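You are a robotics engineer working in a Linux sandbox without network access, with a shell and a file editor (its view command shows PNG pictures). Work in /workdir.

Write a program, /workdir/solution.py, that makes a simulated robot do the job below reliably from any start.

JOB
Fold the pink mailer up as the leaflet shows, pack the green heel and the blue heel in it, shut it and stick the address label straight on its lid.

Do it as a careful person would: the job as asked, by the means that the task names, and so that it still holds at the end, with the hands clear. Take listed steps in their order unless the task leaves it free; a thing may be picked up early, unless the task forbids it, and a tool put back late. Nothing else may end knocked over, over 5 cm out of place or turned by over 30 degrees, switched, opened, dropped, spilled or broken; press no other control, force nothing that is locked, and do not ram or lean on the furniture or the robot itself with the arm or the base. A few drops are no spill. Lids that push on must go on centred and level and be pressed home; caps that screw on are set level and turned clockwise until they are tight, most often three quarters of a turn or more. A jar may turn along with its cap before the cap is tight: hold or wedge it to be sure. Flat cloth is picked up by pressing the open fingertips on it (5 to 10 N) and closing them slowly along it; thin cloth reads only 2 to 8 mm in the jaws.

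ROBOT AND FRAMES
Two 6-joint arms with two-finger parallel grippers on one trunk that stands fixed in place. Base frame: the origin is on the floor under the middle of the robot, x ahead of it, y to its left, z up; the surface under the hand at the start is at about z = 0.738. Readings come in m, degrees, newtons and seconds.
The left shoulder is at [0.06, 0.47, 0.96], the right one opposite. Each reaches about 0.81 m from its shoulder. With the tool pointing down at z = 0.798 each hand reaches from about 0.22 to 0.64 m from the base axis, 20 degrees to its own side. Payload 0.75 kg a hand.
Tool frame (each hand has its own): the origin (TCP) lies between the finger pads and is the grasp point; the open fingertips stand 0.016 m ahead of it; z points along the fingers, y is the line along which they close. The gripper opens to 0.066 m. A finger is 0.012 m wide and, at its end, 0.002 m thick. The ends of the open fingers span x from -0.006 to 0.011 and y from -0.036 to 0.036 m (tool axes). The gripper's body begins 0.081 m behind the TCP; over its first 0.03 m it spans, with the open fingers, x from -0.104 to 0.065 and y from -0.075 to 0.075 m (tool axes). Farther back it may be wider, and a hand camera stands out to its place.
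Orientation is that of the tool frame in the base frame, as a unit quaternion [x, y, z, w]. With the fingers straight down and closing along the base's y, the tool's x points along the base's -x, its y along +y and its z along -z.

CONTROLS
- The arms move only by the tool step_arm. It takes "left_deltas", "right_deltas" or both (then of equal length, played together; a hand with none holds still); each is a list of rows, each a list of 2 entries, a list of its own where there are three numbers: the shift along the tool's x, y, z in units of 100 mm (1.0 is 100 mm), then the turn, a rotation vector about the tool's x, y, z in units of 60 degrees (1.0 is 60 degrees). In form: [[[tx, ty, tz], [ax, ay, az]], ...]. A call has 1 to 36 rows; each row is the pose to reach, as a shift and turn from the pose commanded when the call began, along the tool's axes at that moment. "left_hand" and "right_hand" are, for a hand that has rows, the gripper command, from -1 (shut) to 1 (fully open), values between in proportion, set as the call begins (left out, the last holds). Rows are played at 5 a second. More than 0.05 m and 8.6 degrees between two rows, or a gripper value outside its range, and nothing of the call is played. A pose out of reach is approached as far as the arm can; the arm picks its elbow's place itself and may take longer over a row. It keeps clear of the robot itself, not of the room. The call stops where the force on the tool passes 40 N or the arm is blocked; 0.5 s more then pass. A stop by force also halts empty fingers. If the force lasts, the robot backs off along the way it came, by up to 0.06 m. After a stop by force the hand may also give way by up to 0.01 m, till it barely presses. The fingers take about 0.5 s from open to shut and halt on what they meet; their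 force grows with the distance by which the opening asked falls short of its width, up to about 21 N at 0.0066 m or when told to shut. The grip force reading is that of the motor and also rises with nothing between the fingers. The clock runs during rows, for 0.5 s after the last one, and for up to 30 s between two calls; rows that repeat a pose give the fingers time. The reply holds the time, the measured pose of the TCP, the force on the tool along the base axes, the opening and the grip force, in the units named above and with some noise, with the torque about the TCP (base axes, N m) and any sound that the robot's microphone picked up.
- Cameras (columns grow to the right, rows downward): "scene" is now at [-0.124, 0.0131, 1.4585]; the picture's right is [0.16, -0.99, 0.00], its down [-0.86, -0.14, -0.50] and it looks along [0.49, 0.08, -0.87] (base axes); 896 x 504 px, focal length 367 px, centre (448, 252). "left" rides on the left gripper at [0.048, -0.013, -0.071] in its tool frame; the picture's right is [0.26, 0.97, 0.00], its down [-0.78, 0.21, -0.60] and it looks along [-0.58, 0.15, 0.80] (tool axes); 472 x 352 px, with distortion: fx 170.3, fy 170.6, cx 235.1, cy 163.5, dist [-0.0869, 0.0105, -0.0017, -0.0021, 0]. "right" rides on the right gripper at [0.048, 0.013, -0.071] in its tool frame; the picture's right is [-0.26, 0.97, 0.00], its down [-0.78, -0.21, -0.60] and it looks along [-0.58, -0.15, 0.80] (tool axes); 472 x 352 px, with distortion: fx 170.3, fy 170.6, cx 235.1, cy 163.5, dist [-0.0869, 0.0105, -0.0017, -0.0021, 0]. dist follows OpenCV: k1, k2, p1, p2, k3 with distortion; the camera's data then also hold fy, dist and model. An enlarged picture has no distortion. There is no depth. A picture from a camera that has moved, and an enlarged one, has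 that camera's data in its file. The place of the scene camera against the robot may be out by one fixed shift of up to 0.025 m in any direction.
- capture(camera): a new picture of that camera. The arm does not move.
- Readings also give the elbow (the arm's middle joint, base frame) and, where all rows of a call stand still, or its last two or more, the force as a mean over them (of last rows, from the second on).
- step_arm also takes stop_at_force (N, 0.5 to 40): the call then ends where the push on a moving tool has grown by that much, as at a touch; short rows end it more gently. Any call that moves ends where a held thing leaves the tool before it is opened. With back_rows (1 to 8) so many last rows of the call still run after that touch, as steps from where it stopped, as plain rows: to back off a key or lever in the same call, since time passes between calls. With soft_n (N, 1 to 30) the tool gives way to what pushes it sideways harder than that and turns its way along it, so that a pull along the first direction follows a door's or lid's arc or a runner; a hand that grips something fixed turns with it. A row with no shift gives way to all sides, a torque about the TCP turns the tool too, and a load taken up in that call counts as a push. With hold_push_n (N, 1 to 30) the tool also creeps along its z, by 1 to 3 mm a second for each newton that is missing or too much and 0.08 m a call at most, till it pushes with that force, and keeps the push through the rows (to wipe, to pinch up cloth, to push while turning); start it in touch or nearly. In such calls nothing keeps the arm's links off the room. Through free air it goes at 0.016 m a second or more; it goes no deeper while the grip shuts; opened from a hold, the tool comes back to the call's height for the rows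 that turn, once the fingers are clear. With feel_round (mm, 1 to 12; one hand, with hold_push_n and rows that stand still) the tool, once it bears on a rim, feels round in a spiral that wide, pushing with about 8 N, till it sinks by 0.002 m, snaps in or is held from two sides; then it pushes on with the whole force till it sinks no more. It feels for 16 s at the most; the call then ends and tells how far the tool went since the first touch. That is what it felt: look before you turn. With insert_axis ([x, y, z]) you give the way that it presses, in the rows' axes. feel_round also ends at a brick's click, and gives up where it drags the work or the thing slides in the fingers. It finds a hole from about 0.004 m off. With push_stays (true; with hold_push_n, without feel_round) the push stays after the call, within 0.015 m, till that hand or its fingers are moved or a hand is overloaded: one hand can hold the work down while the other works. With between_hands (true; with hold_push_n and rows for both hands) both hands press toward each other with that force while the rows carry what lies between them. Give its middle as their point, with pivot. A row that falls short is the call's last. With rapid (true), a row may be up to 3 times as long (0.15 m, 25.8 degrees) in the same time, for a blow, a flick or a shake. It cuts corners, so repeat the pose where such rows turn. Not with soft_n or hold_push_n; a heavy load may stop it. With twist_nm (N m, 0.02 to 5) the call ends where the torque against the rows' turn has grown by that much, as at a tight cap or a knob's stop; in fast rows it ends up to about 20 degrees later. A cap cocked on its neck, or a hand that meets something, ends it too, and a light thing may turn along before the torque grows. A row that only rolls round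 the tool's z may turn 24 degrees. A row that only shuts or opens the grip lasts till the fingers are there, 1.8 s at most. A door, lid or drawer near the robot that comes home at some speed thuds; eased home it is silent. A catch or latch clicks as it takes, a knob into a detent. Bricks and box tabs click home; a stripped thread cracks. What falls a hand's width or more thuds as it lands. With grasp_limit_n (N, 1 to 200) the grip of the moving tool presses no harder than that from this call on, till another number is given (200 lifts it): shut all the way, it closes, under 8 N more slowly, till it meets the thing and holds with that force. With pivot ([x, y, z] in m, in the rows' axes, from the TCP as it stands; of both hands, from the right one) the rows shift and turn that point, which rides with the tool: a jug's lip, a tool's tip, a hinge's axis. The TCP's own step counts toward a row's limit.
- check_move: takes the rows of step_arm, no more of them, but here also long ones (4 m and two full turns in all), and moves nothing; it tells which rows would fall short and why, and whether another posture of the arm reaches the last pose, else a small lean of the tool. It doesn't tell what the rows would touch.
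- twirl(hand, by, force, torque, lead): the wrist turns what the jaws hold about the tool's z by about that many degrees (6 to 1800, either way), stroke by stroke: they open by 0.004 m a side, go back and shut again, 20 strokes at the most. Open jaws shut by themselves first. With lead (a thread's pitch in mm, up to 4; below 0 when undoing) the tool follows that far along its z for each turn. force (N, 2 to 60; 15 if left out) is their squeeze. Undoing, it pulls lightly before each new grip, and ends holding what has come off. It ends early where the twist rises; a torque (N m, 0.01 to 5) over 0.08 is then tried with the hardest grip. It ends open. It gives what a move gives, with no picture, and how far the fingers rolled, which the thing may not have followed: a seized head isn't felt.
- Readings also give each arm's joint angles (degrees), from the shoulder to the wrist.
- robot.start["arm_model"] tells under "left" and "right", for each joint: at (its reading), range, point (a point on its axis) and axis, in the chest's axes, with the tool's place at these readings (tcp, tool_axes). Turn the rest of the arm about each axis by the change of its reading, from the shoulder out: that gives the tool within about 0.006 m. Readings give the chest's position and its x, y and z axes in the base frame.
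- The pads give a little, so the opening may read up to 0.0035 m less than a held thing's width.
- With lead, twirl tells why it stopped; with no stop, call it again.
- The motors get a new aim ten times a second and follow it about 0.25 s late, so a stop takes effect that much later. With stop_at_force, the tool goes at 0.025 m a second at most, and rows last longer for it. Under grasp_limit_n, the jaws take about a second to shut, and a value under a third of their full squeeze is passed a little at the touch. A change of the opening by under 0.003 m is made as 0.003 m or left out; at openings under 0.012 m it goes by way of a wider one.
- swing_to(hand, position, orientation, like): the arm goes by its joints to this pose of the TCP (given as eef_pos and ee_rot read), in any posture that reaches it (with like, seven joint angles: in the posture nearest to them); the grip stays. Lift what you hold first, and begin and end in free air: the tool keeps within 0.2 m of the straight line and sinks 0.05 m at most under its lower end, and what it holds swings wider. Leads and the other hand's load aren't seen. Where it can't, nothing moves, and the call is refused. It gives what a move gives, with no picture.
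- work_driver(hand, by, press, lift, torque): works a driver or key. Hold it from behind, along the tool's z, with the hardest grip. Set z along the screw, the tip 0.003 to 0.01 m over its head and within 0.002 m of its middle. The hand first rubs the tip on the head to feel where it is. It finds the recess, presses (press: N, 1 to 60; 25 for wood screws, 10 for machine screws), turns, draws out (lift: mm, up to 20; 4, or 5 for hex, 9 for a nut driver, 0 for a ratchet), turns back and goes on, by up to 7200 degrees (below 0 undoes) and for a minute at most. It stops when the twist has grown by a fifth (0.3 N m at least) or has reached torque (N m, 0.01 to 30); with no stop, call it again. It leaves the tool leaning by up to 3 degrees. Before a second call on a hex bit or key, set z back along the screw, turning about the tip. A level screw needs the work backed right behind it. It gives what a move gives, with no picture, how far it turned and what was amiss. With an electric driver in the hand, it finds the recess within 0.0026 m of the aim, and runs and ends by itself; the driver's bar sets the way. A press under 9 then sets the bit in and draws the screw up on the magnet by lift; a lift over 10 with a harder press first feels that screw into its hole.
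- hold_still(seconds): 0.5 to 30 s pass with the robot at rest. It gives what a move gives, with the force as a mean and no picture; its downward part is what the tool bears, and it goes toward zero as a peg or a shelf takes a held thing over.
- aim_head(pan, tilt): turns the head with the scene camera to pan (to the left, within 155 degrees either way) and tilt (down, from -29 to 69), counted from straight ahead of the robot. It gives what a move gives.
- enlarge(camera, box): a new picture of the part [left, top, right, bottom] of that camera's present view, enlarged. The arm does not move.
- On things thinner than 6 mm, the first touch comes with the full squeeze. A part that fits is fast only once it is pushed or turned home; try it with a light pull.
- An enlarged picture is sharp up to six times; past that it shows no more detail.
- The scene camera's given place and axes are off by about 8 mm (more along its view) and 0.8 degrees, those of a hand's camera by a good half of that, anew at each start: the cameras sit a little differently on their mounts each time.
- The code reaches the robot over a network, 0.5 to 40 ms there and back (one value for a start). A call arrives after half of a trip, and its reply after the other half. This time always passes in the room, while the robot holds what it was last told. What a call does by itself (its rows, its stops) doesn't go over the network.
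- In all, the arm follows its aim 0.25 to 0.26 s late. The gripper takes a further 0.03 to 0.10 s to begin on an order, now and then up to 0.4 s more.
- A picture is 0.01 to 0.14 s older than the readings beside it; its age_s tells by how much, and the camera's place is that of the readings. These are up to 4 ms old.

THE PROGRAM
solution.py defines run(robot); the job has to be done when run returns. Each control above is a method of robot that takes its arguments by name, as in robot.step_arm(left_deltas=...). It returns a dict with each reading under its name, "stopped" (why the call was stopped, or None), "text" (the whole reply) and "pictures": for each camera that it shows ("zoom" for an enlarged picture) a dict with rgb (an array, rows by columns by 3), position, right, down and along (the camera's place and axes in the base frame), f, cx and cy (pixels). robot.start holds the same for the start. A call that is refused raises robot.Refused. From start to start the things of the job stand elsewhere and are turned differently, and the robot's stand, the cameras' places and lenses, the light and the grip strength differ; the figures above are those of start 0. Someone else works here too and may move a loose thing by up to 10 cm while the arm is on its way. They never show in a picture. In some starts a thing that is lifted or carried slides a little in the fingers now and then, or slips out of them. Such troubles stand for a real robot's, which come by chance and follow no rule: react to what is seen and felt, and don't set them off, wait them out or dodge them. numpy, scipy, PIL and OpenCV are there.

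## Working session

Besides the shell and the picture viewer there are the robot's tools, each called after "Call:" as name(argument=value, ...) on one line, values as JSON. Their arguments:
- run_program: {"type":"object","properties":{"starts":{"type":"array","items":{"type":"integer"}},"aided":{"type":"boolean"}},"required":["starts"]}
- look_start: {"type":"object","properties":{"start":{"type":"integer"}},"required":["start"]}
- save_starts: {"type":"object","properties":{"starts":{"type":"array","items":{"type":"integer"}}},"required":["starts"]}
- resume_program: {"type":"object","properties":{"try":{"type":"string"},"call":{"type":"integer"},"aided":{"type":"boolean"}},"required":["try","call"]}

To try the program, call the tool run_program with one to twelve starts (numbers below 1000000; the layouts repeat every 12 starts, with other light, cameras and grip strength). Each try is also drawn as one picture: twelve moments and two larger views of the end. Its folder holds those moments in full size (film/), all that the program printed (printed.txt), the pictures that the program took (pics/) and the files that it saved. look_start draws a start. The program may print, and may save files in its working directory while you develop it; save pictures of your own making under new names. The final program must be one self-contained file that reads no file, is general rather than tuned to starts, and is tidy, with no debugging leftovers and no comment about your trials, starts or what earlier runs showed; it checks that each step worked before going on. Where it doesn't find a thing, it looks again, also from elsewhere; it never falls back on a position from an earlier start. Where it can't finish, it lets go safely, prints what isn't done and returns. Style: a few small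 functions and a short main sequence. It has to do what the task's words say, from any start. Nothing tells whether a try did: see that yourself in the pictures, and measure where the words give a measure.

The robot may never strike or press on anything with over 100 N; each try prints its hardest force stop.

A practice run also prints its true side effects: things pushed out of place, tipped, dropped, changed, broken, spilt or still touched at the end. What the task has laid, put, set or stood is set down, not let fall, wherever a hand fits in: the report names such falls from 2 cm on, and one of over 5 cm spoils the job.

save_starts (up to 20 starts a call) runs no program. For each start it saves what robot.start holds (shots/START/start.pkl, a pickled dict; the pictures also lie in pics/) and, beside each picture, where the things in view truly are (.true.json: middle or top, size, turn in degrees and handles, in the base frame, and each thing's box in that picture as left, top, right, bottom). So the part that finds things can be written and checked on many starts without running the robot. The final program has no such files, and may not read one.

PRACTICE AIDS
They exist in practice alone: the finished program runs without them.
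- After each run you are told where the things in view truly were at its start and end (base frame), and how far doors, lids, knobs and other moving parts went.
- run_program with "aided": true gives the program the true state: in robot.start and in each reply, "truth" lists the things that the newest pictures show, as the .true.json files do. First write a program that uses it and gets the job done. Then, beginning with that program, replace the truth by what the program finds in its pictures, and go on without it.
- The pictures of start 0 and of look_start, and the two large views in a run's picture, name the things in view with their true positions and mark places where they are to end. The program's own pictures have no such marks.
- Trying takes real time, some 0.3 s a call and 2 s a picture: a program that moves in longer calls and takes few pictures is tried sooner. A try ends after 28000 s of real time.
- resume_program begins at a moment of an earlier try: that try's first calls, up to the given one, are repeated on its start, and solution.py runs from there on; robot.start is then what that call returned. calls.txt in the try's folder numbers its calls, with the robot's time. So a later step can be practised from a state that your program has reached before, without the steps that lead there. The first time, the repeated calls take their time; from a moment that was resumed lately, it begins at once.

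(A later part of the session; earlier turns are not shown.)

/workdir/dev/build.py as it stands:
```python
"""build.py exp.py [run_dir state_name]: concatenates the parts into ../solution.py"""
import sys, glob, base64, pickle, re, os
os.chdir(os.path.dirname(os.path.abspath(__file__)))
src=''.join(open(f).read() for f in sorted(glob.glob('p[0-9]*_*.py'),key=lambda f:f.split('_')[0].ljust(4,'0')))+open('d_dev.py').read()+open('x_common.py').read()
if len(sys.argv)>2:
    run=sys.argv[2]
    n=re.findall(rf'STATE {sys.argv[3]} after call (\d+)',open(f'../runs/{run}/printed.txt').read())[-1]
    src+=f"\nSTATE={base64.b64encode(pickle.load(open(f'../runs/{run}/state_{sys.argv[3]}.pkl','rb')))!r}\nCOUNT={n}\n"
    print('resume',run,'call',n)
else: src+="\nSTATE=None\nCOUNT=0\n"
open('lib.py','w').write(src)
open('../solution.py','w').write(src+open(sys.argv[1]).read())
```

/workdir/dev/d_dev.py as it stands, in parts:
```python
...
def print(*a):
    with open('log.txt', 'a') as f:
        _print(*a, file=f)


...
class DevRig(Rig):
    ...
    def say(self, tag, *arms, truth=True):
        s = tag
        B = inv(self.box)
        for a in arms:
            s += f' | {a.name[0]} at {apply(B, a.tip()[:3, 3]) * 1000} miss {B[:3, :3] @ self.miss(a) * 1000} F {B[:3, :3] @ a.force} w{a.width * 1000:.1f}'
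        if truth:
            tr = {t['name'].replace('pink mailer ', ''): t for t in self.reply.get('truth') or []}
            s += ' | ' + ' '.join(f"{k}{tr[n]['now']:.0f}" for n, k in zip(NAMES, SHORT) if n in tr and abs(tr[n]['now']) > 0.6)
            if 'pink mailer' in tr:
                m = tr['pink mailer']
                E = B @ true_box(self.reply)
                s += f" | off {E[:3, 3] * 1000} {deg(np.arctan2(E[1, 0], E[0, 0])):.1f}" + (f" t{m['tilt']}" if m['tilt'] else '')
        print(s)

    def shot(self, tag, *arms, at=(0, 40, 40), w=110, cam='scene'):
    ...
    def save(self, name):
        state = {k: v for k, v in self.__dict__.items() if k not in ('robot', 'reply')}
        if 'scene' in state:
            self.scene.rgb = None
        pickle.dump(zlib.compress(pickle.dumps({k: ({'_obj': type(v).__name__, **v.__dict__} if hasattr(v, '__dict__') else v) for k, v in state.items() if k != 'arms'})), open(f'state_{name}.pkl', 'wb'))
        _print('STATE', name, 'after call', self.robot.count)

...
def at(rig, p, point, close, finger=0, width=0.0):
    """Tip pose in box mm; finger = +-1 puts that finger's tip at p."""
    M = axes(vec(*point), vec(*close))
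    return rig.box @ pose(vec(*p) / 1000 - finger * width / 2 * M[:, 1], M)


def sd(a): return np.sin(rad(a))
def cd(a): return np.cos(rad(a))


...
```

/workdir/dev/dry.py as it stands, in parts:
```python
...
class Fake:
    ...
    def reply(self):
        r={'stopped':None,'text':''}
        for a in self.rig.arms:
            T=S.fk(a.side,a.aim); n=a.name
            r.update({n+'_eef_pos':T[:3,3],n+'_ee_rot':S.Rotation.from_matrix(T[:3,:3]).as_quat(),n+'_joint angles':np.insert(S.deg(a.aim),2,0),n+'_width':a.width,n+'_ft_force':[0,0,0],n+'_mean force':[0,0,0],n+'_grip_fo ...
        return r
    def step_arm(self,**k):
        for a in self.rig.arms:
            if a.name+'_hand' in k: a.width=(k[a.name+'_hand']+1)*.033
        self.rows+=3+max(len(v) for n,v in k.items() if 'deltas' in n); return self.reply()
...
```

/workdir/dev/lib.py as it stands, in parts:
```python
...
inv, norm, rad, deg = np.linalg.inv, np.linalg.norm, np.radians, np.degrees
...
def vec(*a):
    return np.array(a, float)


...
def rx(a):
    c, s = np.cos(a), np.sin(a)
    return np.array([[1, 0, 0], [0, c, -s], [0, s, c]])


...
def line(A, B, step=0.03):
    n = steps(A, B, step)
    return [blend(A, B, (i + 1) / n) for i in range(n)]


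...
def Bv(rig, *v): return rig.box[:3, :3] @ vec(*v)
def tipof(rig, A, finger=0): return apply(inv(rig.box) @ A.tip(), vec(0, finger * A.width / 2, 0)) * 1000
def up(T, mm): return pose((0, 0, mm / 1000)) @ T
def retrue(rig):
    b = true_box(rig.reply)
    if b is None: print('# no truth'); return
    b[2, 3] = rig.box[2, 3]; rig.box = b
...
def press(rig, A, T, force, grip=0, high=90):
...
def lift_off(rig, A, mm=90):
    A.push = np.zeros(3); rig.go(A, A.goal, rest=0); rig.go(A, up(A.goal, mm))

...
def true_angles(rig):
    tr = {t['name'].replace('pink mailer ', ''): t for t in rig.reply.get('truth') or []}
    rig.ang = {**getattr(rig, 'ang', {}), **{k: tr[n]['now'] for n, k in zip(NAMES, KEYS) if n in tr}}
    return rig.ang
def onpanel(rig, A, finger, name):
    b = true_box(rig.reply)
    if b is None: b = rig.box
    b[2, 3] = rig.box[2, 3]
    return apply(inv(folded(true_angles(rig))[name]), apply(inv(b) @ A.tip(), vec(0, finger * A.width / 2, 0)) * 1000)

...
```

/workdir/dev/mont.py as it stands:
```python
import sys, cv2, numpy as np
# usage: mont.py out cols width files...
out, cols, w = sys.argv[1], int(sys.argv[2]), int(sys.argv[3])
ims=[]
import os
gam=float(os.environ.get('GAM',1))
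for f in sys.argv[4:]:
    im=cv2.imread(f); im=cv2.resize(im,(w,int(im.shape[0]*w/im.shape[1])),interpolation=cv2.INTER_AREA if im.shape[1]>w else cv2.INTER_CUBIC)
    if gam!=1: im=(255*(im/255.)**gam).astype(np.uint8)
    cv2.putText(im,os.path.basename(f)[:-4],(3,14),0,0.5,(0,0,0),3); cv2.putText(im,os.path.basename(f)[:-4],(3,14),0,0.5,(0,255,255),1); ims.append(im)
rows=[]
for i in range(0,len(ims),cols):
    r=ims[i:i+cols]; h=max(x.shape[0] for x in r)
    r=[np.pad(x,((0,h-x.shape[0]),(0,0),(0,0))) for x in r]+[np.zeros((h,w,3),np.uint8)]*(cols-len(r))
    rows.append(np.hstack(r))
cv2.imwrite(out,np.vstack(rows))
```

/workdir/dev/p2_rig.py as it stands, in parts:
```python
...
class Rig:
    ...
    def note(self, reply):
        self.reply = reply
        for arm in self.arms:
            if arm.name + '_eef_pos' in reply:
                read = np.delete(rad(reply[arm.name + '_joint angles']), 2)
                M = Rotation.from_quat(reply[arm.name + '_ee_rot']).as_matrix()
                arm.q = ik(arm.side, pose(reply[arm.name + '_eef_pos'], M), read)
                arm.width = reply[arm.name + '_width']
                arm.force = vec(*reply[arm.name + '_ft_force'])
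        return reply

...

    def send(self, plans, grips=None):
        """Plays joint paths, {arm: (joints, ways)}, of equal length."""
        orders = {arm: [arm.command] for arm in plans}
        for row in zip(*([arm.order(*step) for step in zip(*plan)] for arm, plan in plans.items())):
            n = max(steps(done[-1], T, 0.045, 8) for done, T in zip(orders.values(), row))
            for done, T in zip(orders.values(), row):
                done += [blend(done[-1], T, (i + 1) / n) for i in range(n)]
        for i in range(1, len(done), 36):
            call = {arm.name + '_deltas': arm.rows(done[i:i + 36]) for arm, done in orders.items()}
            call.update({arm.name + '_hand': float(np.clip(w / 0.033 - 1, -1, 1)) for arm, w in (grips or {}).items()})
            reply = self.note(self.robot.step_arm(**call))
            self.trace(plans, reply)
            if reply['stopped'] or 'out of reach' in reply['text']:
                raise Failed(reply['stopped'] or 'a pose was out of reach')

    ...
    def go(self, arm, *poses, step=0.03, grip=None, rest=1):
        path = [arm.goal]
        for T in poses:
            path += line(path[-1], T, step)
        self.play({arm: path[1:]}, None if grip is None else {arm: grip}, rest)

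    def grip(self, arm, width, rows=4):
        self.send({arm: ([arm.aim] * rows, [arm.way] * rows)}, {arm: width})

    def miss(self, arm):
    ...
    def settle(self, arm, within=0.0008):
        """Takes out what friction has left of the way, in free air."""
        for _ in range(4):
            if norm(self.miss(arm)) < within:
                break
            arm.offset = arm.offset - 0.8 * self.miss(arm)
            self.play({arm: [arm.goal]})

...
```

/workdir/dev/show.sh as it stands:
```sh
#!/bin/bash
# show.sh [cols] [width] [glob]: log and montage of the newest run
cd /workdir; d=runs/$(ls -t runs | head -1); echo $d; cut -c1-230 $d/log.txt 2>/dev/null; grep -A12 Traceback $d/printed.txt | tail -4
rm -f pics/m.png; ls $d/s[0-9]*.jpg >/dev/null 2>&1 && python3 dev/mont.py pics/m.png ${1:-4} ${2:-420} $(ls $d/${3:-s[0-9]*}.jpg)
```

```bash
cd /workdir/dev; python3 - <<'E'
import re
s=open('p2_rig.py').read()
s=s.replace("""            reply = self.note(self.robot.step_arm(**call))
""","""            reply = self.note(self.robot.step_arm(**call, **options))
""").replace("def send(self, plans, grips=None):","def send(self, plans, grips=None, **options):")
s=s.replace("""    def grip(self, arm, width, rows=4):
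        self.send({arm: ([arm.aim] * rows, [arm.way] * rows)}, {arm: width})
""","""    def grip(self, arm, width, rows=4, force=200):
        self.send({arm: ([arm.aim] * rows, [arm.way] * rows)}, {arm: width}, grasp_limit_n=force)
""").replace("""                arm.width = reply[arm.name + '_width']
""","""                arm.width, arm.squeeze = reply[arm.name + '_width'], reply[arm.name + '_grip_force']
""")
open('p2_rig.py','w').write(s)
s=open('d_dev.py').read()
s=s.replace("w{a.width * 1000:.1f}'","w{a.width * 1000:.1f} g{getattr(a, \"squeeze\", 0)}'")
open('d_dev.py','w').write(s)
E
cat > e11.py <<'E'

@guarded
def run(rig, L, R):
    n = vec(0, 1, 0); e = 83
    sp = lambda p, w=0.066, e=e: at(rig, p, -n * cd(e) - vec(0, 0, sd(e)), -n, -1, w)
    x = -38
    P = vec(x, 274, 0); c = vec(0, 220, 1.5)
    rig.shot(f'start', L, R, at=(0, 200, 30), w=80); retrue(rig)
    tell = lambda t: rig.say(f'{t} on {onpanel(rig, L, -1, ("tuck", 0))}', L)
    rig.go(L, sp(P + 4 * n + (0, 0, 5))); rig.settle(L)
    rig.go(L, sp(P + 4 * n), step=0.002, rest=0); tell('land')
    for f in (3, 6, 9, 3):
        L.push = vec(0, 0, -f); rig.go(L, L.goal, rest=2); tell(f'down{f}')
    rig.grip(L, 0, force=2); tell('grip')
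    rig.grip(L, 0, force=2); tell('grip')
    L.push = np.zeros(3); w = L.width
    for a in (0, 5, 10, 17, 25, 35, 45, 60):
        M = rx(rad(a))
        rig.go(L, sp(c + M @ (P - c) + 4 * n), step=0.004, rest=0); tell(f'arc{a}')
    rig.grip(L, 0.066)
    rig.go(L, sp((x, 277, 50)), sp((x, 277, 12))); rig.shot('free', L, at=(0, 200, 30), w=45)
    rig.save('b')
    def behind(a, d=10):
        if a < 90: return sp(c + (x, 54 * cd(a) + 1.5 * sd(a), 54 * sd(a) - d))
        return sp(c + (x, (54 - d) * cd(a) + 1.5 * sd(a), (54 - d) * sd(a) - 1.5 * cd(a)))
    if true_angles(rig).get(('tuck', 0), 20) < 10: return
    for top in (100, 130, 155, 170, 180, 180):
        rig.go(L, *[behind(a) for a in np.linspace(24, top, 14)], rest=2); a = true_angles(rig).get(('tuck', 0)); F = L.force
        rig.go(L, *[behind(a) for a in np.linspace(top, 24, 14)], rest=2); print(top, a, F, 'rest', true_angles(rig).get(('tuck', 0)))
    rig.shot('free', L, at=(0, 200, 30), w=45)
    rig.save('c')
E
python3 build.py e11.py 025_start3 b && python3 dry.py | tail -3
```

```text
resume 025_start3 call 139
# no truth
STATE b after call 160
dry ok, s 22.6
```

Call:
resume_program(try="025_start3", call=139, aided=true)

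```text
start 3: the program ran to its end; ended at 231 s after 21 calls; force stops 0; side effects: sp box lid is still touched; picture: runs/026_start3/film.png
truly, at the start (base frame, m): pink mailer middle [0.337, 0.037, 0.745], turned -104.0 degrees; green heel middle [0.36, 0.385, 0.753], turned -7.0 degrees; pink mailer inside top [0.341, 0.036, 0.747], turned -104.0 degrees; blue heel middle [0.531, 0.244, 0.753], turned 15.0 degrees; address label middle [0.428, -0.192, 0.819], turned -121.0 degrees; pink mailer right outer wall middle [0.308, -0.078, 0.745], turned to -0.0 degrees (shut 90.0, open 0.0); pink mailer right back ear middle [0.391, -0.089, 0.745], turned to 0.0 degrees (shut 90.0, open 0.0); pink mailer right wall top middle [0.3, -0.111, 0.745], turned to 0.0 degrees (shut 90.0, open 0.0); pink mailer back wall middle [0.419, 0.016, 0.745], turned to -0.0 degrees (shut 90.0, open 0.0); pink mailer right inner wall middle [0.292, -0.143, 0.745], turned to 0.0 degrees (shut 90.0, open 0.0); pink mailer right front ear middle [0.23, -0.048, 0.745], turned to -0.0 degrees (shut 90.0, open 0.0); pink mailer right lid wing middle [0.476, -0.101, 0.745], turned to 0.0 degrees (shut 90.0, open 0.0); pink mailer front wall middle [0.256, 0.058, 0.745], turned to 0.0 degrees (shut 90.0, open 0.0); pink mailer lid middle [0.5, -0.004, 0.745], turned to -0.0 degrees (shut 90.0, open 0.0); label feeder middle [0.469, -0.217, 0.781], turned -121.0 degrees; pink mailer left back ear middle [0.445, 0.122, 0.745], turned to 0.0 degrees (shut 90.0, open 0.0)
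truly, at the end (base frame, m): pink mailer middle [0.247, 0.088, 0.745], turned -91.0 degrees; green heel middle [0.36, 0.385, 0.753], turned -7.0 degrees; pink mailer inside top [0.251, 0.087, 0.747], turned -91.0 degrees; blue heel middle [0.531, 0.244, 0.753], turned 15.0 degrees; address label middle [0.428, -0.192, 0.819], turned -121.0 degrees; pink mailer tuck flap middle [0.493, 0.083, 0.745], turned to 0.0 degrees (shut 90.0, open 0.0); pink mailer right lid wing middle [0.413, -0.015, 0.745], turned to 0.1 degrees (shut 90.0, open 0.0); pink mailer lid middle [0.414, 0.084, 0.745], turned to 0.0 degrees (shut 90.0, open 0.0); pink mailer back wall middle [0.332, 0.086, 0.745], turned to -0.0 degrees (shut 90.0, open 0.0); pink mailer right back ear middle [0.328, -0.023, 0.745], turned to 0.1 degrees (shut 90.0, open 0.0); pink mailer left lid wing middle [0.417, 0.184, 0.745], turned to 0.0 degrees (shut 90.0, open 0.0); pink mailer right outer wall middle [0.245, -0.031, 0.745], turned to 0.0 degrees (shut 90.0, open 0.0); pink mailer left back ear middle [0.332, 0.195, 0.745], turned to 0.0 degrees (shut 90.0, open 0.0); pink mailer right wall top middle [0.244, -0.065, 0.745], turned to 0.2 degrees (shut 90.0, open 0.0); pink mailer right inner wall middle [0.243, -0.099, 0.745], turned to -0.0 degrees (shut 90.0, open 0.0); pink mailer left outer wall middle [0.249, 0.207, 0.745], turned to 0.0 degrees (shut 90.0, open 0.0)
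truly, parts that move: pink mailer right outer wall turns from 90 (shut) to 0 (open) degrees: -0 at the start, -0 to -0 on the way, 0 at the end; pink mailer right back ear turns from 90 (shut) to 0 (open) degrees: 0 at the start, 0 to 0.1 on the way, 0.1 at the end; pink mailer right wall top turns from 90 (shut) to 0 (open) degrees: 0 at the start, 0 to 0.2 on the way, 0.2 at the end; pink mailer back wall turns from 90 (shut) to 0 (open) degrees: -0 at the start, -0 to -0 on the way, -0 at the end; pink mailer right inner wall turns from 90 (shut) to 0 (open) degrees: 0 at the start, 0 to 0 on the way, -0 at the end; pink mailer right front ear turns from 90 (shut) to 0 (open) degrees: -0 at the start, -0 to -0 on the way, -0 at the end; pink mailer right lid wing turns from 90 (shut) to 0 (open) degrees: 0 at the start, 0 to 0.1 on the way, 0.1 at the end; pink mailer front wall turns from 90 (shut) to 0 (open) degrees: 0 at the start, 0 to 0 on the way, 0 at the end
STATE b after call 160
```

```bash
cd /workdir; dev/show.sh 3 400
```

```text
runs/026_start3
start | l at [-37.6 243.9  21.3] miss [-1.3 -0.5  0.9] F [-1.8 -3.9  1.5] w65.8 g0 | r at [ 44.1 145.1   4.9] miss [-0.8 -0.1  1.9] F [-2.3  0.1 20.5] w0.0 g0 |  | off [0. 0. 0.] -0.0
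land on [-38.  277.9   0.8] | l at [-38.  245.2   4.6] miss [-0.  -0.   0.6] F [0.2 1.2 2.1] w65.8 g0.1 |  | off [0. 0. 0.] -0.0
down3 on [-38.  277.9   0.9] | l at [-38.  245.2   4.6] miss [-0.  -0.   0.6] F [0.4 0.3 5.5] w65.8 g0.0 |  | off [0. 0. 0.] -0.0
down6 on [-38.  278.1   0.9] | l at [-38.  245.7   4.4] miss [-0.   0.5  0.4] F [ 4.5  7.1 14.2] w65.1 g0.0 |  | off [0. 0. 0.] -0.0
down9 on [-37.9 277.9   0.9] | l at [-38.  245.4   4.5] miss [-0.   0.1  0.5] F [ 1.3  1.7 10.6] w65.5 g0.1 |  | off [0. 0. 0.] -0.0
down3 on [-38.  278.    0.8] | l at [-38.  245.2   4.6] miss [-0.  -0.   0.6] F [-4.7 -7.1  5.2] w66.0 g0.8 |  | off [0. 0. 0.] -0.0
grip on [-38.2 275.7   0.8] | l at [-38.3 246.    4.1] miss [-0.3  0.7  0.1] F [1.  2.6 3.7] w59.6 g1.2 |  | off [ 0.  -0.1  0. ] 0.0
grip on [-38.2 275.7   0.8] | l at [-38.3 246.    4.1] miss [-0.3  0.7  0.1] F [1.5 3.  4.2] w59.6 g1.5 |  | off [ 0.  -0.1  0. ] 0.0
arc0 on [-38.2 275.7   0.7] | l at [-38.3 246.2   4. ] miss [-0.3  0.9 -0. ] F [2.3 5.4 5.7] w59.1 g0.0 |  | off [ 0.  -0.1  0. ] 0.0
arc5 on [-37.9 275.7   0.9] | l at [-39.6 246.4   7. ] miss [-1.6  1.2 -1.7] F [ 5.1 10.9 -4.1] w55.9 g2.1 | T3 | off [ 1.8 -1.   0. ] 0.7
arc10 on [-37.9 275.9   0.6] | l at [-40.1 246.   10.5] miss [-2.1  1.4 -2.9] F [ 7.1 14.2 -5.1] w55.9 g2.0 | T7 | off [ 1.9 -1.3  0. ] 0.9
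arc17 on [-38.3 265.1  14. ] | l at [-41.  239.9  17.1] miss [-3.  -3.4 -2.8] F [ 2.7  5.1 -2.7] w46.2 g0.0 |  | off [ 2.4 -1.5  0. ] 1.1
arc25 on [-36.4 257.1  21.9] | l at [-39.  239.3  23.8] miss [-1.  -1.6 -3.2] F [ 5.2  8.5 -1.9] w31.3 g0.0 |  | off [ 2.4 -1.5  0. ] 1.1
arc35 on [-35.1 245.2  31.5] | l at [-37.5 236.   32.3] miss [ 0.5 -0.3 -2.9] F [ 5.5  8.1 -1.9] w14.0 g0.1 |  | off [ 2.4 -1.5  0. ] 1.1
arc45 on [-35.  231.8  39.9] | l at [-37.1 229.5  39.9] miss [ 0.9 -1.  -2.7] F [ 7.  10.6 -1. ] w0.0 g16.4 |  | off [ 2.4 -1.5  0. ] 1.1
arc60 on [-35.8 221.   49.6] | l at [-37.7 218.8  49.6] miss [ 0.3 -0.8 -1.9] F [ 6.4  9.9 -1.7] w0.0 g16.5 |  | off [ 2.4 -1.5  0. ] 1.1
free | l at [-39.5 241.7  13.9] miss [-1.5 -2.5 -2.1] F [-4.3 -5.1  1.3] w65.8 g0.2 |  | off [ 2.4 -1.5  0. ] 1.1
```

```bash
cd /workdir/dev
cat > e11.py <<'E'

@guarded
def run(rig, L, R):
    n = vec(0, 1, 0); e = 85
    sp = lambda p, w=0.066, e=e, f=-1: at(rig, p, -n * cd(e) - vec(0, 0, sd(e)), -n, f, w)
    x = -38
    P = vec(x, 274, 0); c = vec(0, 220, 1.5)
    rig.shot(f'start', at=(0, 200, 30), w=80); retrue(rig)
    tell = lambda t: rig.say(f'{t} on {onpanel(rig, L, -1, ("tuck", 0))} in {tipof(rig, L, 1)}', L)
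    rig.go(L, sp(P + 6 * n + (0, 0, 5))); rig.settle(L)
    L.push = vec(0, 0, -3); rig.go(L, sp(P + 6 * n), step=0.002)
    rig.grip(L, 0, force=2); tell('grip')
    w = L.width; I = tipof(rig, L, 1); I[2] = 3.5
    L.push = vec(0, 0, -12); rig.go(L, sp(I, w, 87, 1)); tell('press')
    rig.grip(L, 0, force=10); tell('grip')
    for a in (5, 10, 17, 25, 35, 45):
        rig.go(L, sp(I, L.width, 87 + a, 1), step=0.002, rest=0); tell(f'arc{a}')
    rig.shot('up', at=(0, 200, 30), w=60)
    rig.save('a')
    L.push = np.zeros(3); rig.go(L, up(L.goal, 15)); rig.grip(L, 0.066)
    e = 75
    rig.go(L, sp((x, 277, 60), e=e), sp((x, 277, 6), e=e)); rig.shot('free', L, at=(0, 200, 30), w=45)
    rig.save('b')
    def behind(a, d=10):
        if a < 90: return sp(c + (x, 55 * cd(a) + 1.5 * sd(a), 54 * sd(a) - d), e=e)
        return sp(c + (x, (54 - d) * cd(a) + 1.5 * sd(a), (54 - d) * sd(a) - 1.5 * cd(a)), e=e)
    if true_angles(rig).get(('tuck', 0), 20) < 10: return
    for top in (70, 100, 130, 155, 170, 180, 180):
        rig.go(L, *[behind(a) for a in np.linspace(15, top, 14)], rest=2); a = true_angles(rig).get(('tuck', 0)); F = L.force
        rig.go(L, *[behind(a) for a in np.linspace(top, 15, 14)], rest=2); print(top, a, F, 'rest', true_angles(rig).get(('tuck', 0)))
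    rig.shot('free', L, at=(0, 200, 30), w=45)
    rig.save('c')
E
python3 build.py e11.py 025_start3 b && python3 dry.py | tail -3
```

```text
resume 025_start3 call 139
STATE a after call 153
STATE b after call 157
dry ok, s 18.8
```

Call:
resume_program(try="025_start3", call=139, aided=true)

```text
start 3: the program ran to its end; ended at 232 s after 20 calls; force stops 0; side effects: sp box lid is still touched; picture: runs/027_start3/film.png
truly, at the start (base frame, m): pink mailer middle [0.337, 0.037, 0.745], turned -104.0 degrees; green heel middle [0.36, 0.385, 0.753], turned -7.0 degrees; pink mailer inside top [0.341, 0.036, 0.747], turned -104.0 degrees; blue heel middle [0.531, 0.244, 0.753], turned 15.0 degrees; address label middle [0.428, -0.192, 0.819], turned -121.0 degrees; pink mailer right outer wall middle [0.308, -0.078, 0.745], turned to -0.0 degrees (shut 90.0, open 0.0); pink mailer right back ear middle [0.391, -0.089, 0.745], turned to 0.0 degrees (shut 90.0, open 0.0); pink mailer right wall top middle [0.3, -0.111, 0.745], turned to 0.0 degrees (shut 90.0, open 0.0); pink mailer back wall middle [0.419, 0.016, 0.745], turned to -0.0 degrees (shut 90.0, open 0.0); pink mailer right inner wall middle [0.292, -0.143, 0.745], turned to 0.0 degrees (shut 90.0, open 0.0); pink mailer right front ear middle [0.23, -0.048, 0.745], turned to -0.0 degrees (shut 90.0, open 0.0); pink mailer right lid wing middle [0.476, -0.101, 0.745], turned to 0.0 degrees (shut 90.0, open 0.0); pink mailer front wall middle [0.256, 0.058, 0.745], turned to 0.0 degrees (shut 90.0, open 0.0); pink mailer lid middle [0.5, -0.004, 0.745], turned to -0.0 degrees (shut 90.0, open 0.0); label feeder middle [0.469, -0.217, 0.781], turned -121.0 degrees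; pink mailer left back ear middle [0.445, 0.122, 0.745], turned to 0.0 degrees (shut 90.0, open 0.0)
truly, at the end (base frame, m): pink mailer middle [0.245, 0.085, 0.745], turned -90.0 degrees; green heel middle [0.36, 0.385, 0.753], turned -7.0 degrees; pink mailer inside top [0.249, 0.085, 0.747], turned -90.0 degrees; blue heel middle [0.531, 0.244, 0.753], turned 15.0 degrees; address label middle [0.428, -0.192, 0.819], turned -121.0 degrees; pink mailer tuck flap middle [0.492, 0.085, 0.745], turned to 0.1 degrees (shut 90.0, open 0.0); pink mailer right lid wing middle [0.413, -0.014, 0.745], turned to 0.1 degrees (shut 90.0, open 0.0); pink mailer lid middle [0.413, 0.085, 0.745], turned to 0.0 degrees (shut 90.0, open 0.0); pink mailer back wall middle [0.33, 0.085, 0.745], turned to -0.1 degrees (shut 90.0, open 0.0); pink mailer right back ear middle [0.328, -0.024, 0.745], turned to 0.1 degrees (shut 90.0, open 0.0); pink mailer left lid wing middle [0.413, 0.185, 0.745], turned to 0.1 degrees (shut 90.0, open 0.0); pink mailer right outer wall middle [0.245, -0.034, 0.745], turned to 0.0 degrees (shut 90.0, open 0.0); pink mailer left back ear middle [0.328, 0.194, 0.745], turned to 0.0 degrees (shut 90.0, open 0.0); pink mailer right wall top middle [0.245, -0.068, 0.745], turned to 0.2 degrees (shut 90.0, open 0.0); pink mailer right inner wall middle [0.245, -0.101, 0.745], turned to -0.0 degrees (shut 90.0, open 0.0); pink mailer left outer wall middle [0.245, 0.204, 0.745], turned to 0.0 degrees (shut 90.0, open 0.0)
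truly, parts that move: pink mailer right outer wall turns from 90 (shut) to 0 (open) degrees: -0 at the start, -0 to -0 on the way, 0 at the end; pink mailer right back ear turns from 90 (shut) to 0 (open) degrees: 0 at the start, 0 to 0.1 on the way, 0.1 at the end; pink mailer right wall top turns from 90 (shut) to 0 (open) degrees: 0 at the start, 0 to 0.2 on the way, 0.2 at the end; pink mailer back wall turns from 90 (shut) to 0 (open) degrees: -0 at the start, -0.1 to -0 on the way, -0.1 at the end; pink mailer right inner wall turns from 90 (shut) to 0 (open) degrees: 0 at the start, 0 to 0 on the way, -0 at the end; pink mailer right front ear turns from 90 (shut) to 0 (open) degrees: -0 at the start, -0 to -0 on the way, -0 at the end; pink mailer right lid wing turns from 90 (shut) to 0 (open) degrees: 0 at the start, 0 to 0.1 on the way, 0.1 at the end; pink mailer front wall turns from 90 (shut) to 0 (open) degrees: 0 at the start, 0 to 0 on the way, 0 at the end
STATE a after call 155
STATE b after call 159
```

```bash
cd /workdir; dev/show.sh 3 400
```

```text
runs/027_start3
start |  | off [0. 0. 0.] -0.0
grip on [-36.9 275.9   1.2] in [-38.  225.    5.1] | l at [-38.  250.1   3.2] miss [0.  3.  0.3] F [-0.7  0.4  1.4] w50.4 g1.3 |  | off [ 0.8 -0.4  0. ] 0.4
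press on [-37.3 276.    0.7] in [-38.3 227.    3.4] | l at [-38.3 251.2   2.2] miss [-0.3  1.   0. ] F [ 7.2 10.8 -0.7] w48.3 g3.5 |  | off [ 0.9 -0.4  0. ] 0.4
grip on [-37.1 275.6   0.6] in [-41.2 233.7   3.8] | l at [-41.4 252.9   2.9] miss [-3.4  2.8  0.8] F [ 6.3 12.4  2.4] w38.6 g8.2 | T2 | off [ 3.4 -2.2  0. ] 1.6
arc5 on [-37.7 275.3   0.4] in [-42.4 232.1   5.1] | l at [-42.6 251.3   6. ] miss [-4.7  7.   1.8] F [ 7.8 16.   1.3] w38.4 g7.5 | T7 | off [ 4.9 -3.   0. ] 2.1
arc10 on [-37.8 275.5   0.5] in [-42.7 231.8   6.5] | l at [-42.9 250.8   9. ] miss [-5.   6.8  3.1] F [ 5.8 14.2  2.9] w38.4 g8.0 | T11 | off [ 5.  -3.2  0. ] 2.2
arc17 on [-35.9 259.2  10. ] in [-40.9 230.5   4.2] | l at [-41.  242.4   7.1] miss [-3.  -1.2 -1. ] F [ 2.9  5.6 -1. ] w24.4 g0.1 |  | off [ 5.1 -3.3  0. ] 2.3
arc25 on [-35.6 238.3   3.7] in [-39.9 233.4   3.7] | l at [-39.9 233.4   3.7] miss [-1.9 -2.9 -4.4] F [ 4.9  7.  -0.1] w0.0 g6.9 |  | off [ 5.1 -3.3  0. ] 2.3
arc35 on [-36.7 230.5   4. ] in [-40.7 225.6   4. ] | l at [-40.7 225.6   4. ] miss [-2.7  0.6  0.5] F [5.2 7.2 1. ] w0.0 g7.8 |  | off [ 5.1 -3.3  0. ] 2.3
arc45 on [-36.6 229.9   4.1] in [-40.5 225.    4.1] | l at [-40.5 225.    4.1] miss [-2.5  0.   0.6] F [2.  4.7 3.6] w0.0 g7.5 |  | off [ 5.1 -3.3  0. ] 2.3
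up |  | off [ 5.1 -3.3  0. ] 2.3
free | l at [-38.6 246.4  15.1] miss [-0.6  1.3  0.6] F [2.6 3.1 0.6] w66.0 g0.0 |  | off [ 5.1 -3.3  0. ] 2.3
```

```bash
cd /workdir/dev; cat > e11.py <<'E'

@guarded
def run(rig, L, R):
    n = vec(0, 1, 0); e = 83
    sp = lambda p, w=0.066, e=e, f=-1: at(rig, p, -n * cd(e) - vec(0, 0, sd(e)), -n, f, w)
    x = -38
    P = vec(x, 274, 0); c = vec(0, 220, 1.5)
    lift_off(rig, R, 20)
    press(rig, R, at(rig, (40, 128, 4.5), (-0.4, 0, -1), n), 28, grip=0.066, high=20)
    rig.shot(f'start', R, at=(0, 200, 30), w=80); retrue(rig); print(tipof(rig, R, 1), tipof(rig, R, -1))
    tell = lambda t: rig.say(f'{t} on {onpanel(rig, L, -1, ("tuck", 0))}', L)
    rig.go(L, sp(P + 5 * n + (0, 0, 5))); rig.settle(L)
    L.push = vec(0, 0, -3); rig.go(L, sp(P + 5 * n), step=0.002)
    rig.grip(L, 0, force=5); tell('grip')
    L.push = np.zeros(3)
    for a in (5, 10, 14, 18, 22, 26, 30, 40, 55):
        M = rx(rad(a))
        rig.go(L, sp(c + M @ (P - c) + 5 * n), step=0.004, rest=0); tell(f'arc{a}')
    rig.save('a')
    rig.grip(L, 0.066)
    e = 75
    rig.go(L, sp((x, 279, 60), e=e), sp((x, 279, 6), e=e)); rig.shot('free', L, at=(0, 200, 30), w=45)
    rig.save('b')
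    def behind(a, d=10):
        if a < 90: return sp(c + (x, 56 * cd(a) + 1.5 * sd(a), 54 * sd(a) - d), e=e)
        return sp(c + (x, (54 - d) * cd(a) + 1.5 * sd(a), (54 - d) * sd(a) - 1.5 * cd(a)), e=e)
    if true_angles(rig).get(('tuck', 0), 20) < 10: return
    for top in (70, 100, 130, 155, 170, 180, 180):
        rig.go(L, *[behind(a) for a in np.linspace(17, top, 14)], rest=2); a = true_angles(rig).get(('tuck', 0)); F = L.force
        rig.go(L, *[behind(a) for a in np.linspace(top, 17, 14)], rest=2); print(top, a, F, 'rest', true_angles(rig).get(('tuck', 0)))
    rig.shot('free', L, at=(0, 200, 30), w=45)
    rig.save('c')
E
python3 build.py e11.py 025_start3 b && python3 dry.py | tail -3
```

```text
resume 025_start3 call 139
STATE a after call 162
STATE b after call 165
dry ok, s 26.8
```

Call:
resume_program(try="025_start3", call=139, aided=true)

```text
start 3: the program ran to its end; ended at 242 s after 33 calls; force stops 0; side effects: sp box back is still touched; sp box lid is still touched; picture: runs/028_start3/film.png
truly, at the start (base frame, m): pink mailer middle [0.337, 0.037, 0.745], turned -104.0 degrees; green heel middle [0.36, 0.385, 0.753], turned -7.0 degrees; pink mailer inside top [0.341, 0.036, 0.747], turned -104.0 degrees; blue heel middle [0.531, 0.244, 0.753], turned 15.0 degrees; address label middle [0.428, -0.192, 0.819], turned -121.0 degrees; pink mailer right outer wall middle [0.308, -0.078, 0.745], turned to -0.0 degrees (shut 90.0, open 0.0); pink mailer right back ear middle [0.391, -0.089, 0.745], turned to 0.0 degrees (shut 90.0, open 0.0); pink mailer right wall top middle [0.3, -0.111, 0.745], turned to 0.0 degrees (shut 90.0, open 0.0); pink mailer back wall middle [0.419, 0.016, 0.745], turned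 to -0.0 degrees (shut 90.0, open 0.0); pink mailer right inner wall middle [0.292, -0.143, 0.745], turned to 0.0 degrees (shut 90.0, open 0.0); pink mailer right front ear middle [0.23, -0.048, 0.745], turned to -0.0 degrees (shut 90.0, open 0.0); pink mailer right lid wing middle [0.476, -0.101, 0.745], turned to 0.0 degrees (shut 90.0, open 0.0); pink mailer front wall middle [0.256, 0.058, 0.745], turned to 0.0 degrees (shut 90.0, open 0.0); pink mailer lid middle [0.5, -0.004, 0.745], turned to -0.0 degrees (shut 90.0, open 0.0); label feeder middle [0.469, -0.217, 0.781], turned -121.0 degrees; pink mailer left back ear middle [0.445, 0.122, 0.745], turned to 0.0 degrees (shut 90.0, open 0.0)
truly, at the end (base frame, m): pink mailer middle [0.245, 0.088, 0.745], turned -90.0 degrees; green heel middle [0.36, 0.385, 0.753], turned -7.0 degrees; pink mailer inside top [0.249, 0.087, 0.747], turned -90.0 degrees; blue heel middle [0.531, 0.244, 0.753], turned 15.0 degrees; address label middle [0.428, -0.192, 0.819], turned -121.0 degrees; pink mailer tuck flap middle [0.492, 0.086, 0.745], turned to -0.0 degrees (shut 90.0, open 0.0); pink mailer lid middle [0.413, 0.087, 0.745], turned to 0.0 degrees (shut 90.0, open 0.0); pink mailer back wall middle [0.33, 0.087, 0.745], turned to -0.0 degrees (shut 90.0, open 0.0); pink mailer right lid wing middle [0.412, -0.013, 0.745], turned to 0.1 degrees (shut 90.0, open 0.0); pink mailer right back ear middle [0.328, -0.022, 0.745], turned to 0.2 degrees (shut 90.0, open 0.0); pink mailer left lid wing middle [0.414, 0.186, 0.745], turned to 0.0 degrees (shut 90.0, open 0.0); pink mailer right outer wall middle [0.245, -0.031, 0.745], turned to 0.0 degrees (shut 90.0, open 0.0); pink mailer left back ear middle [0.329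, 0.196, 0.745], turned to 0.0 degrees (shut 90.0, open 0.0); pink mailer right wall top middle [0.244, -0.065, 0.745], turned to 0.2 degrees (shut 90.0, open 0.0); pink mailer right inner wall middle [0.244, -0.099, 0.745], turned to -0.0 degrees (shut 90.0, open 0.0); pink mailer left outer wall middle [0.246, 0.207, 0.745], turned to -0.0 degrees (shut 90.0, open 0.0)
truly, parts that move: pink mailer right outer wall turns from 90 (shut) to 0 (open) degrees: -0 at the start, -0 to -0 on the way, 0 at the end; pink mailer right back ear turns from 90 (shut) to 0 (open) degrees: 0 at the start, 0 to 0.2 on the way, 0.2 at the end; pink mailer right wall top turns from 90 (shut) to 0 (open) degrees: 0 at the start, 0 to 0.2 on the way, 0.2 at the end; pink mailer back wall turns from 90 (shut) to 0 (open) degrees: -0 at the start, -0 to -0 on the way, -0 at the end; pink mailer right inner wall turns from 90 (shut) to 0 (open) degrees: 0 at the start, 0 to 0 on the way, -0 at the end; pink mailer right front ear turns from 90 (shut) to 0 (open) degrees: -0 at the start, -0 to -0 on the way, -0 at the end; pink mailer right lid wing turns from 90 (shut) to 0 (open) degrees: 0 at the start, 0 to 0.1 on the way, 0.1 at the end; pink mailer front wall turns from 90 (shut) to 0 (open) degrees: 0 at the start, 0 to 0 on the way, 0 at the end
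STATE a after call 169
STATE b after call 172
```

```bash
cd /workdir; dev/show.sh 3 400
```

```text
runs/028_start3
start | r at [ 39.5 127.2   5. ] miss [-0.5 -0.8  0.5] F [-3.7  1.9 25.5] w65.8 g0.0 |  | off [-1.  0.  0.] 0.1
[ 40.7 160.    5.1] [40.6 94.2  4.8]
grip on [-39.3 275.9   0.9] | l at [-42.4 252.8   2.9] miss [-4.4  6.5 -1.1] F [0.6 5.8 1.7] w39.8 g2.8 |  | off [ 2.8 -2.4  0. ] 1.3
arc5 on [-39.4 275.5   0.6] | l at [-43.5 251.6   9. ] miss [-5.5  5.4  0.3] F [ 3.6 11.9 -4.1] w40.0 g3.9 | T6 | off [ 3.1 -2.7  0. ] 1.5
arc10 on [-39.1 275.6   0.5] | l at [-43.4 251.3  12.7] miss [-5.4  5.6 -0.7] F [ 6.1 14.4 -5.2] w39.8 g3.0 | T10 | off [ 3.1 -2.7  0. ] 1.6
arc14 on [-39.2 275.8   0.9] | l at [-44.2 250.7  17.4] miss [-6.2  5.7  0.3] F [ 7.7 17.5 -5.1] w38.0 g3.9 | T14 | off [ 3.4 -3.2  0. ] 1.8
arc18 on [-34.7 258.   19. ] | l at [-39.6 241.   20.6] miss [-1.6 -3.1 -0.2] F [ 4.6  6.7 -1.9] w25.1 g0.0 |  | off [ 3.7 -3.2  0. ] 1.9
arc22 on [-34.6 251.4  22. ] | l at [-39.3 240.4  22.9] miss [-1.3 -2.5 -1.5] F [ 5.4  8.3 -2.4] w13.1 g0.0 |  | off [ 3.7 -3.2  0. ] 1.9
arc26 on [-34.5 244.3  27.8] | l at [-38.9 239.8  27.8] miss [-0.9 -1.6 -0. ] F [ 6.8 11.3 -1.9] w0.0 g20.0 |  | off [ 3.7 -3.2  0. ] 1.9
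arc30 on [-33.6 244.   30.9] | l at [-38.1 239.5  30.9] miss [-0.1 -0.3 -0.3] F [ 7.1 10.8 -2.6] w0.0 g19.0 |  | off [ 3.6 -3.2  0. ] 1.9
arc40 on [-33.2 238.8  38.7] | l at [-37.5 234.4  38.7] miss [ 0.5 -0.2 -0.4] F [ 7.2 10.  -1.4] w0.0 g19.3 |  | off [ 3.6 -3.2  0. ] 1.9
arc55 on [-33.5 228.7  48.7] | l at [-37.5 224.2  48.7] miss [ 0.5 -0.2 -0.2] F [ 6.5 10.1 -1.7] w0.0 g19.3 |  | off [ 3.6 -3.2  0. ] 1.9
free | l at [-38.6 247.5  15.6] miss [-0.6  0.4  1.1] F [1.3 4.3 1.8] w65.8 g0.2 |  | off [ 3.4 -3.2  0. ] 1.9
```

```bash
cd /workdir/dev; cat > e11.py <<'E'

@guarded
def run(rig, L, R):
    n = vec(0, 1, 0); e = 83
    sp = lambda p, w=0.066, e=e, f=-1: at(rig, p, -n * cd(e) - vec(0, 0, sd(e)), -n, f, w)
    x = -25
    P = vec(x, 274, 0); c = vec(0, 220, 1.5)
    tell = lambda t: rig.say(f'{t} on {onpanel(rig, L, -1, ("tuck", 0))[1:]}', L)
    for force in (8, 12):
        rig.shot(f'start', at=(0, 200, 30), w=80); retrue(rig)
        rig.go(L, sp(P + 4 * n + (0, 0, 5))); rig.settle(L)
        L.push = vec(0, 0, -3); rig.go(L, sp(P + 4 * n), step=0.002)
        L.push = vec(0, 0, -2) - Bv(rig, *n) * force; rig.go(L, sp(P + 2 * n)); tell('push')
        rig.grip(L, 0, force=force); tell('grip')
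        for a in (8, 12, 15, 18, 22, 30, 50):
            M = rx(rad(a)); L.push = -Bv(rig, *(M @ n)) * force
            rig.go(L, sp(c + M @ (P - c) + 2 * n), step=0.004, rest=0); tell(f'arc{a}')
            if L.squeeze < 1: break
        L.push = np.zeros(3); rig.grip(L, 0.066)
        rig.go(L, sp((x, 279, 60), e=75), sp((x, 279, 6), e=75))
        if true_angles(rig).get(('tuck', 0), 20) > 10: break
    else: return
    e = 75
    rig.shot('free', L, at=(0, 200, 30), w=45); retrue(rig)
    rig.save('b')
    def behind(a, d=10):
        if a < 90: return sp(c + (x, 56 * cd(a) + 1.5 * sd(a), 54 * sd(a) - d), e=e)
        return sp(c + (x, (54 - d) * cd(a) + 1.5 * sd(a), (54 - d) * sd(a) - 1.5 * cd(a)), e=e)
    for top in (70, 100, 130, 155, 170, 180, 180):
        rig.go(L, *[behind(a) for a in np.linspace(17, top, 14)], rest=2); a = true_angles(rig).get(('tuck', 0)); F = L.force
        rig.go(L, *[behind(a) for a in np.linspace(top, 17, 14)], rest=2); print(top, a, F, 'rest', true_angles(rig).get(('tuck', 0)))
    rig.shot('free', L, at=(0, 200, 30), w=45)
    rig.save('c')
E
python3 build.py e11.py 028_start3 b && python3 dry.py | tail -3
```

```text
resume 028_start3 call 172
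# no truth
# no truth
dry ok, s 19.0
```

Call:
resume_program(try="028_start3", call=172, aided=true)

```text
start 3: the program ran to its end; ended at 319 s after 34 calls; force stops 0; side effects: sp box back is still touched; sp box lid is still touched; sp box flap is still touched; picture: runs/029_start3/film.png
truly, at the start (base frame, m): pink mailer middle [0.337, 0.037, 0.745], turned -104.0 degrees; green heel middle [0.36, 0.385, 0.753], turned -7.0 degrees; pink mailer inside top [0.341, 0.036, 0.747], turned -104.0 degrees; blue heel middle [0.531, 0.244, 0.753], turned 15.0 degrees; address label middle [0.428, -0.192, 0.819], turned -121.0 degrees; pink mailer right outer wall middle [0.308, -0.078, 0.745], turned to -0.0 degrees (shut 90.0, open 0.0); pink mailer right back ear middle [0.391, -0.089, 0.745], turned to 0.0 degrees (shut 90.0, open 0.0); pink mailer right wall top middle [0.3, -0.111, 0.745], turned to 0.0 degrees (shut 90.0, open 0.0); pink mailer back wall middle [0.419, 0.016, 0.745], turned to -0.0 degrees (shut 90.0, open 0.0); pink mailer right inner wall middle [0.292, -0.143, 0.745], turned to 0.0 degrees (shut 90.0, open 0.0); pink mailer right front ear middle [0.23, -0.048, 0.745], turned to -0.0 degrees (shut 90.0, open 0.0); pink mailer right lid wing middle [0.476, -0.101, 0.745], turned to 0.0 degrees (shut 90.0, open 0.0); pink mailer front wall middle [0.256, 0.058, 0.745], turned to 0.0 degrees (shut 90.0, open 0.0); pink mailer lid middle [0.5, -0.004, 0.745], turned to -0.0 degrees (shut 90.0, open 0.0); label feeder middle [0.469, -0.217, 0.781], turned -121.0 degrees; pink mailer left back ear middle [0.445, 0.122, 0.745], turned to 0.0 degrees (shut 90.0, open 0.0)
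truly, at the end (base frame, m): pink mailer middle [0.24, 0.083, 0.745], turned -87.0 degrees; green heel middle [0.36, 0.385, 0.753], turned -7.0 degrees; pink mailer inside top [0.244, 0.083, 0.747], turned -87.0 degrees; blue heel middle [0.531, 0.244, 0.753], turned 15.0 degrees; address label middle [0.428, -0.192, 0.819], turned -121.0 degrees; pink mailer tuck flap middle [0.434, 0.092, 0.756], turned to 156.1 degrees (shut 90.0, open 0.0); pink mailer right lid wing middle [0.412, -0.009, 0.745], turned to 0.1 degrees (shut 90.0, open 0.0); pink mailer lid middle [0.407, 0.091, 0.745], turned to 0.0 degrees (shut 90.0, open 0.0); pink mailer back wall middle [0.324, 0.087, 0.745], turned to -0.0 degrees (shut 90.0, open 0.0); pink mailer right back ear middle [0.328, -0.022, 0.745], turned to 0.5 degrees (shut 90.0, open 0.0); pink mailer left lid wing middle [0.403, 0.19, 0.745], turned to 0.1 degrees (shut 90.0, open 0.0); pink mailer right outer wall middle [0.245, -0.036, 0.745], turned to 0.0 degrees (shut 90.0, open 0.0); pink mailer right wall top middle [0.247, -0.07, 0.745], turned to 0.2 degrees (shut 90.0, open 0.0); pink mailer left back ear middle [0.318, 0.195, 0.745], turned to 0.0 degrees (shut 90.0, open 0.0); pink mailer right inner wall middle [0.248, -0.103, 0.745], turned to -0.0 degrees (shut 90.0, open 0.0); pink mailer left outer wall middle [0.234, 0.202, 0.745], turned to -0.0 degrees (shut 90.0, open 0.0)
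truly, parts that move: pink mailer right outer wall turns from 90 (shut) to 0 (open) degrees: -0 at the start, -0 to -0 on the way, 0 at the end; pink mailer right back ear turns from 90 (shut) to 0 (open) degrees: 0 at the start, 0 to 0.5 on the way, 0.5 at the end; pink mailer right wall top turns from 90 (shut) to 0 (open) degrees: 0 at the start, 0 to 0.2 on the way, 0.2 at the end; pink mailer back wall turns from 90 (shut) to 0 (open) degrees: -0 at the start, -0 to -0 on the way, -0 at the end; pink mailer right inner wall turns from 90 (shut) to 0 (open) degrees: 0 at the start, 0 to 0 on the way, -0 at the end; pink mailer right front ear turns from 90 (shut) to 0 (open) degrees: -0 at the start, -0 to -0 on the way, -0 at the end; pink mailer right lid wing turns from 90 (shut) to 0 (open) degrees: 0 at the start, 0 to 0.1 on the way, 0.1 at the end; pink mailer front wall turns from 90 (shut) to 0 (open) degrees: 0 at the start, 0 to 0 on the way, 0 at the end
STATE b after call 191
STATE c after call 206
```

```bash
cd /workdir; dev/show.sh 3 400
```

```text
runs/029_start3
start |  | off [ 3.4 -3.2  0. ] 1.9
push on [275.2   0.8] | l at [-21.7 242.2   5.3] miss [ 3.3 -1.   1.3] F [ 9.1 19.9 -2.5] w66.0 g0.3 |  | off [ 0.4 -0.2  0. ] 0.1
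grip on [275.5   0.8] | l at [-26.  245.2   5. ] miss [-1.   1.9  1. ] F [-0.8  9.3 -2.9] w53.6 g4.6 | T1 | off [ 2.6 -3.1  0. ] 1.5
arc8 on [275.3   0.8] | l at [-28.9 243.   11.3] miss [-3.9  0.1 -0.3] F [-1.6  8.4 -4.6] w52.2 g5.8 | T7 | off [ 4.  -4.9  0. ] 2.5
arc12 on [275.2   0.7] | l at [-29.6 242.5  12.5] miss [-4.6  0.2 -2.8] F [-1.6  9.5 -3.7] w52.2 g5.6 | T8 | off [ 4.3 -5.   0. ] 2.7
arc15 on [275.3   0.6] | l at [-29.6 243.1  16.7] miss [-4.6  1.3 -1.4] F [-1.9 10.8 -3.5] w49.0 g5.6 | T13 | off [ 4.6 -5.3  0. ] 2.8
arc18 on [275.5   0.5] | l at [-30.  243.1  18. ] miss [-5.   2.  -2.8] F [ 3.4 14.3 -4.1] w48.8 g5.0 | T14 | off [ 4.6 -5.3  0. ] 2.8
arc22 on [275.4   0.6] | l at [-30.1 243.1  24. ] miss [-5.1  3.2 -0.4] F [ 6.1 18.7 -2.8] w43.9 g4.4 | T21 | off [ 4.7 -5.6  0. ] 2.9
arc30 on [275.2   0.5] | l at [-30.2 240.8  34.6] miss [-5.2  4.1  3.4] F [ 0.6  9.9 -0.6] w36.1 g5.0 | T35 | off [ 4.7 -5.6  0. ] 2.9
arc50 on [275.3   0.7] | l at [-29.1 231.2  49.2] miss [-4.1  6.1  3.2] F [ 4.8 14.8  2.1] w24.4 g2.8 | T58 | off [ 4.7 -5.7  0. ] 3.0
free | l at [-26.5 248.   14.5] miss [-1.5  0.9 -0. ] F [3.1 3.7 0.2] w65.8 g0.0 | T25 | off [ 4.7 -5.7  0. ] 3.0
70 63.1 [13.4 -8.4 -1.5] rest 30.3
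100 93.2 [11.1 -6.9  0.1] rest 46.9
130 121.4 [ 9.6 -5.8  0.7] rest 62.0
155 147.7 [-0.4  2.6  2.4] rest 76.9
170 163.9 [ 2.8 -1.1  4.1] rest 159.3
180 172.0 [-0.1  1.9  7.9] rest 93.5
180 172.0 [1.5 1.3 9.1] rest 156.1
free | l at [-25.4 243.9  18.5] miss [-0.4  1.8  2.6] F [ -5.9 -11.    0.6] w65.8 g0.0 | T156 | off [-0.   0.1  0. ] -0.1
```

```bash
cd /workdir/dev
cat lay.py | head -40; python3 lay.py; ls -la ../pics | tail -5
```

```text
import pickle, json, numpy as np, cv2
from lib import *
ims=[]
for s in range(12):
    st=pickle.load(open(f'../shots/{s}/start.pkl','rb')); v=View(st['pictures']['scene'])
    th={t['name']:t for t in json.load(open(f'../shots/{s}/pics/000_scene.true.json'))['things']}
    z=th['pink mailer']['centre'][2]
    X,Y=np.meshgrid(np.arange(0.72,0.12,-0.002),np.arange(0.6,-0.4,-0.002),indexing='ij')
    u=v.pixels(apply(inv(v.camera),np.stack([X,Y,X*0+z],-1))).astype(np.float32)
    im=cv2.remap(v.rgb,u[...,0],u[...,1],cv2.INTER_LINEAR)[...,::-1].astype(np.uint8).copy()
    px=lambda p:(int((0.6-p[1])/0.002),int((0.72-p[0])/0.002))
    B=flat_pose(0.33,0.04,rad(-90),0)
    for p in apply(B,outline()[0]): cv2.circle(im,px(p),0,(0,255,255),-1)
    f=th.get('label feeder')
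    if f:
        F=flat_pose(*f['centre'][:2],rad(f['yaw']),0); cv2.polylines(im,[np.array([px(p) for p in apply(F,np.array([[.06,.059,0],[-.06,.059,0],[-.06,-.059,0],[.06,-.059,0]]))])],True,(0,0,255))
    cv2.putText(im,str(s),(5,20),0,0.7,(0,255,255),2); ims.append(im)
cv2.imwrite('../pics/m.png',np.vstack([np.hstack(ims[i:i+3]) for i in range(0,12,3)]))
drwxr-xr-x 2 agent agent    4096 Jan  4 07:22 .
drwxr-xr-x 7 agent agent    4096 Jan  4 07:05 ..
-rw-r--r-- 1 agent agent 3872115 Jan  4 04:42 grid0.png
-rw-r--r-- 1 agent agent 3825382 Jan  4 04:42 grid1.png
-rw-r--r-- 1 agent agent 2423940 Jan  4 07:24 m.png
```

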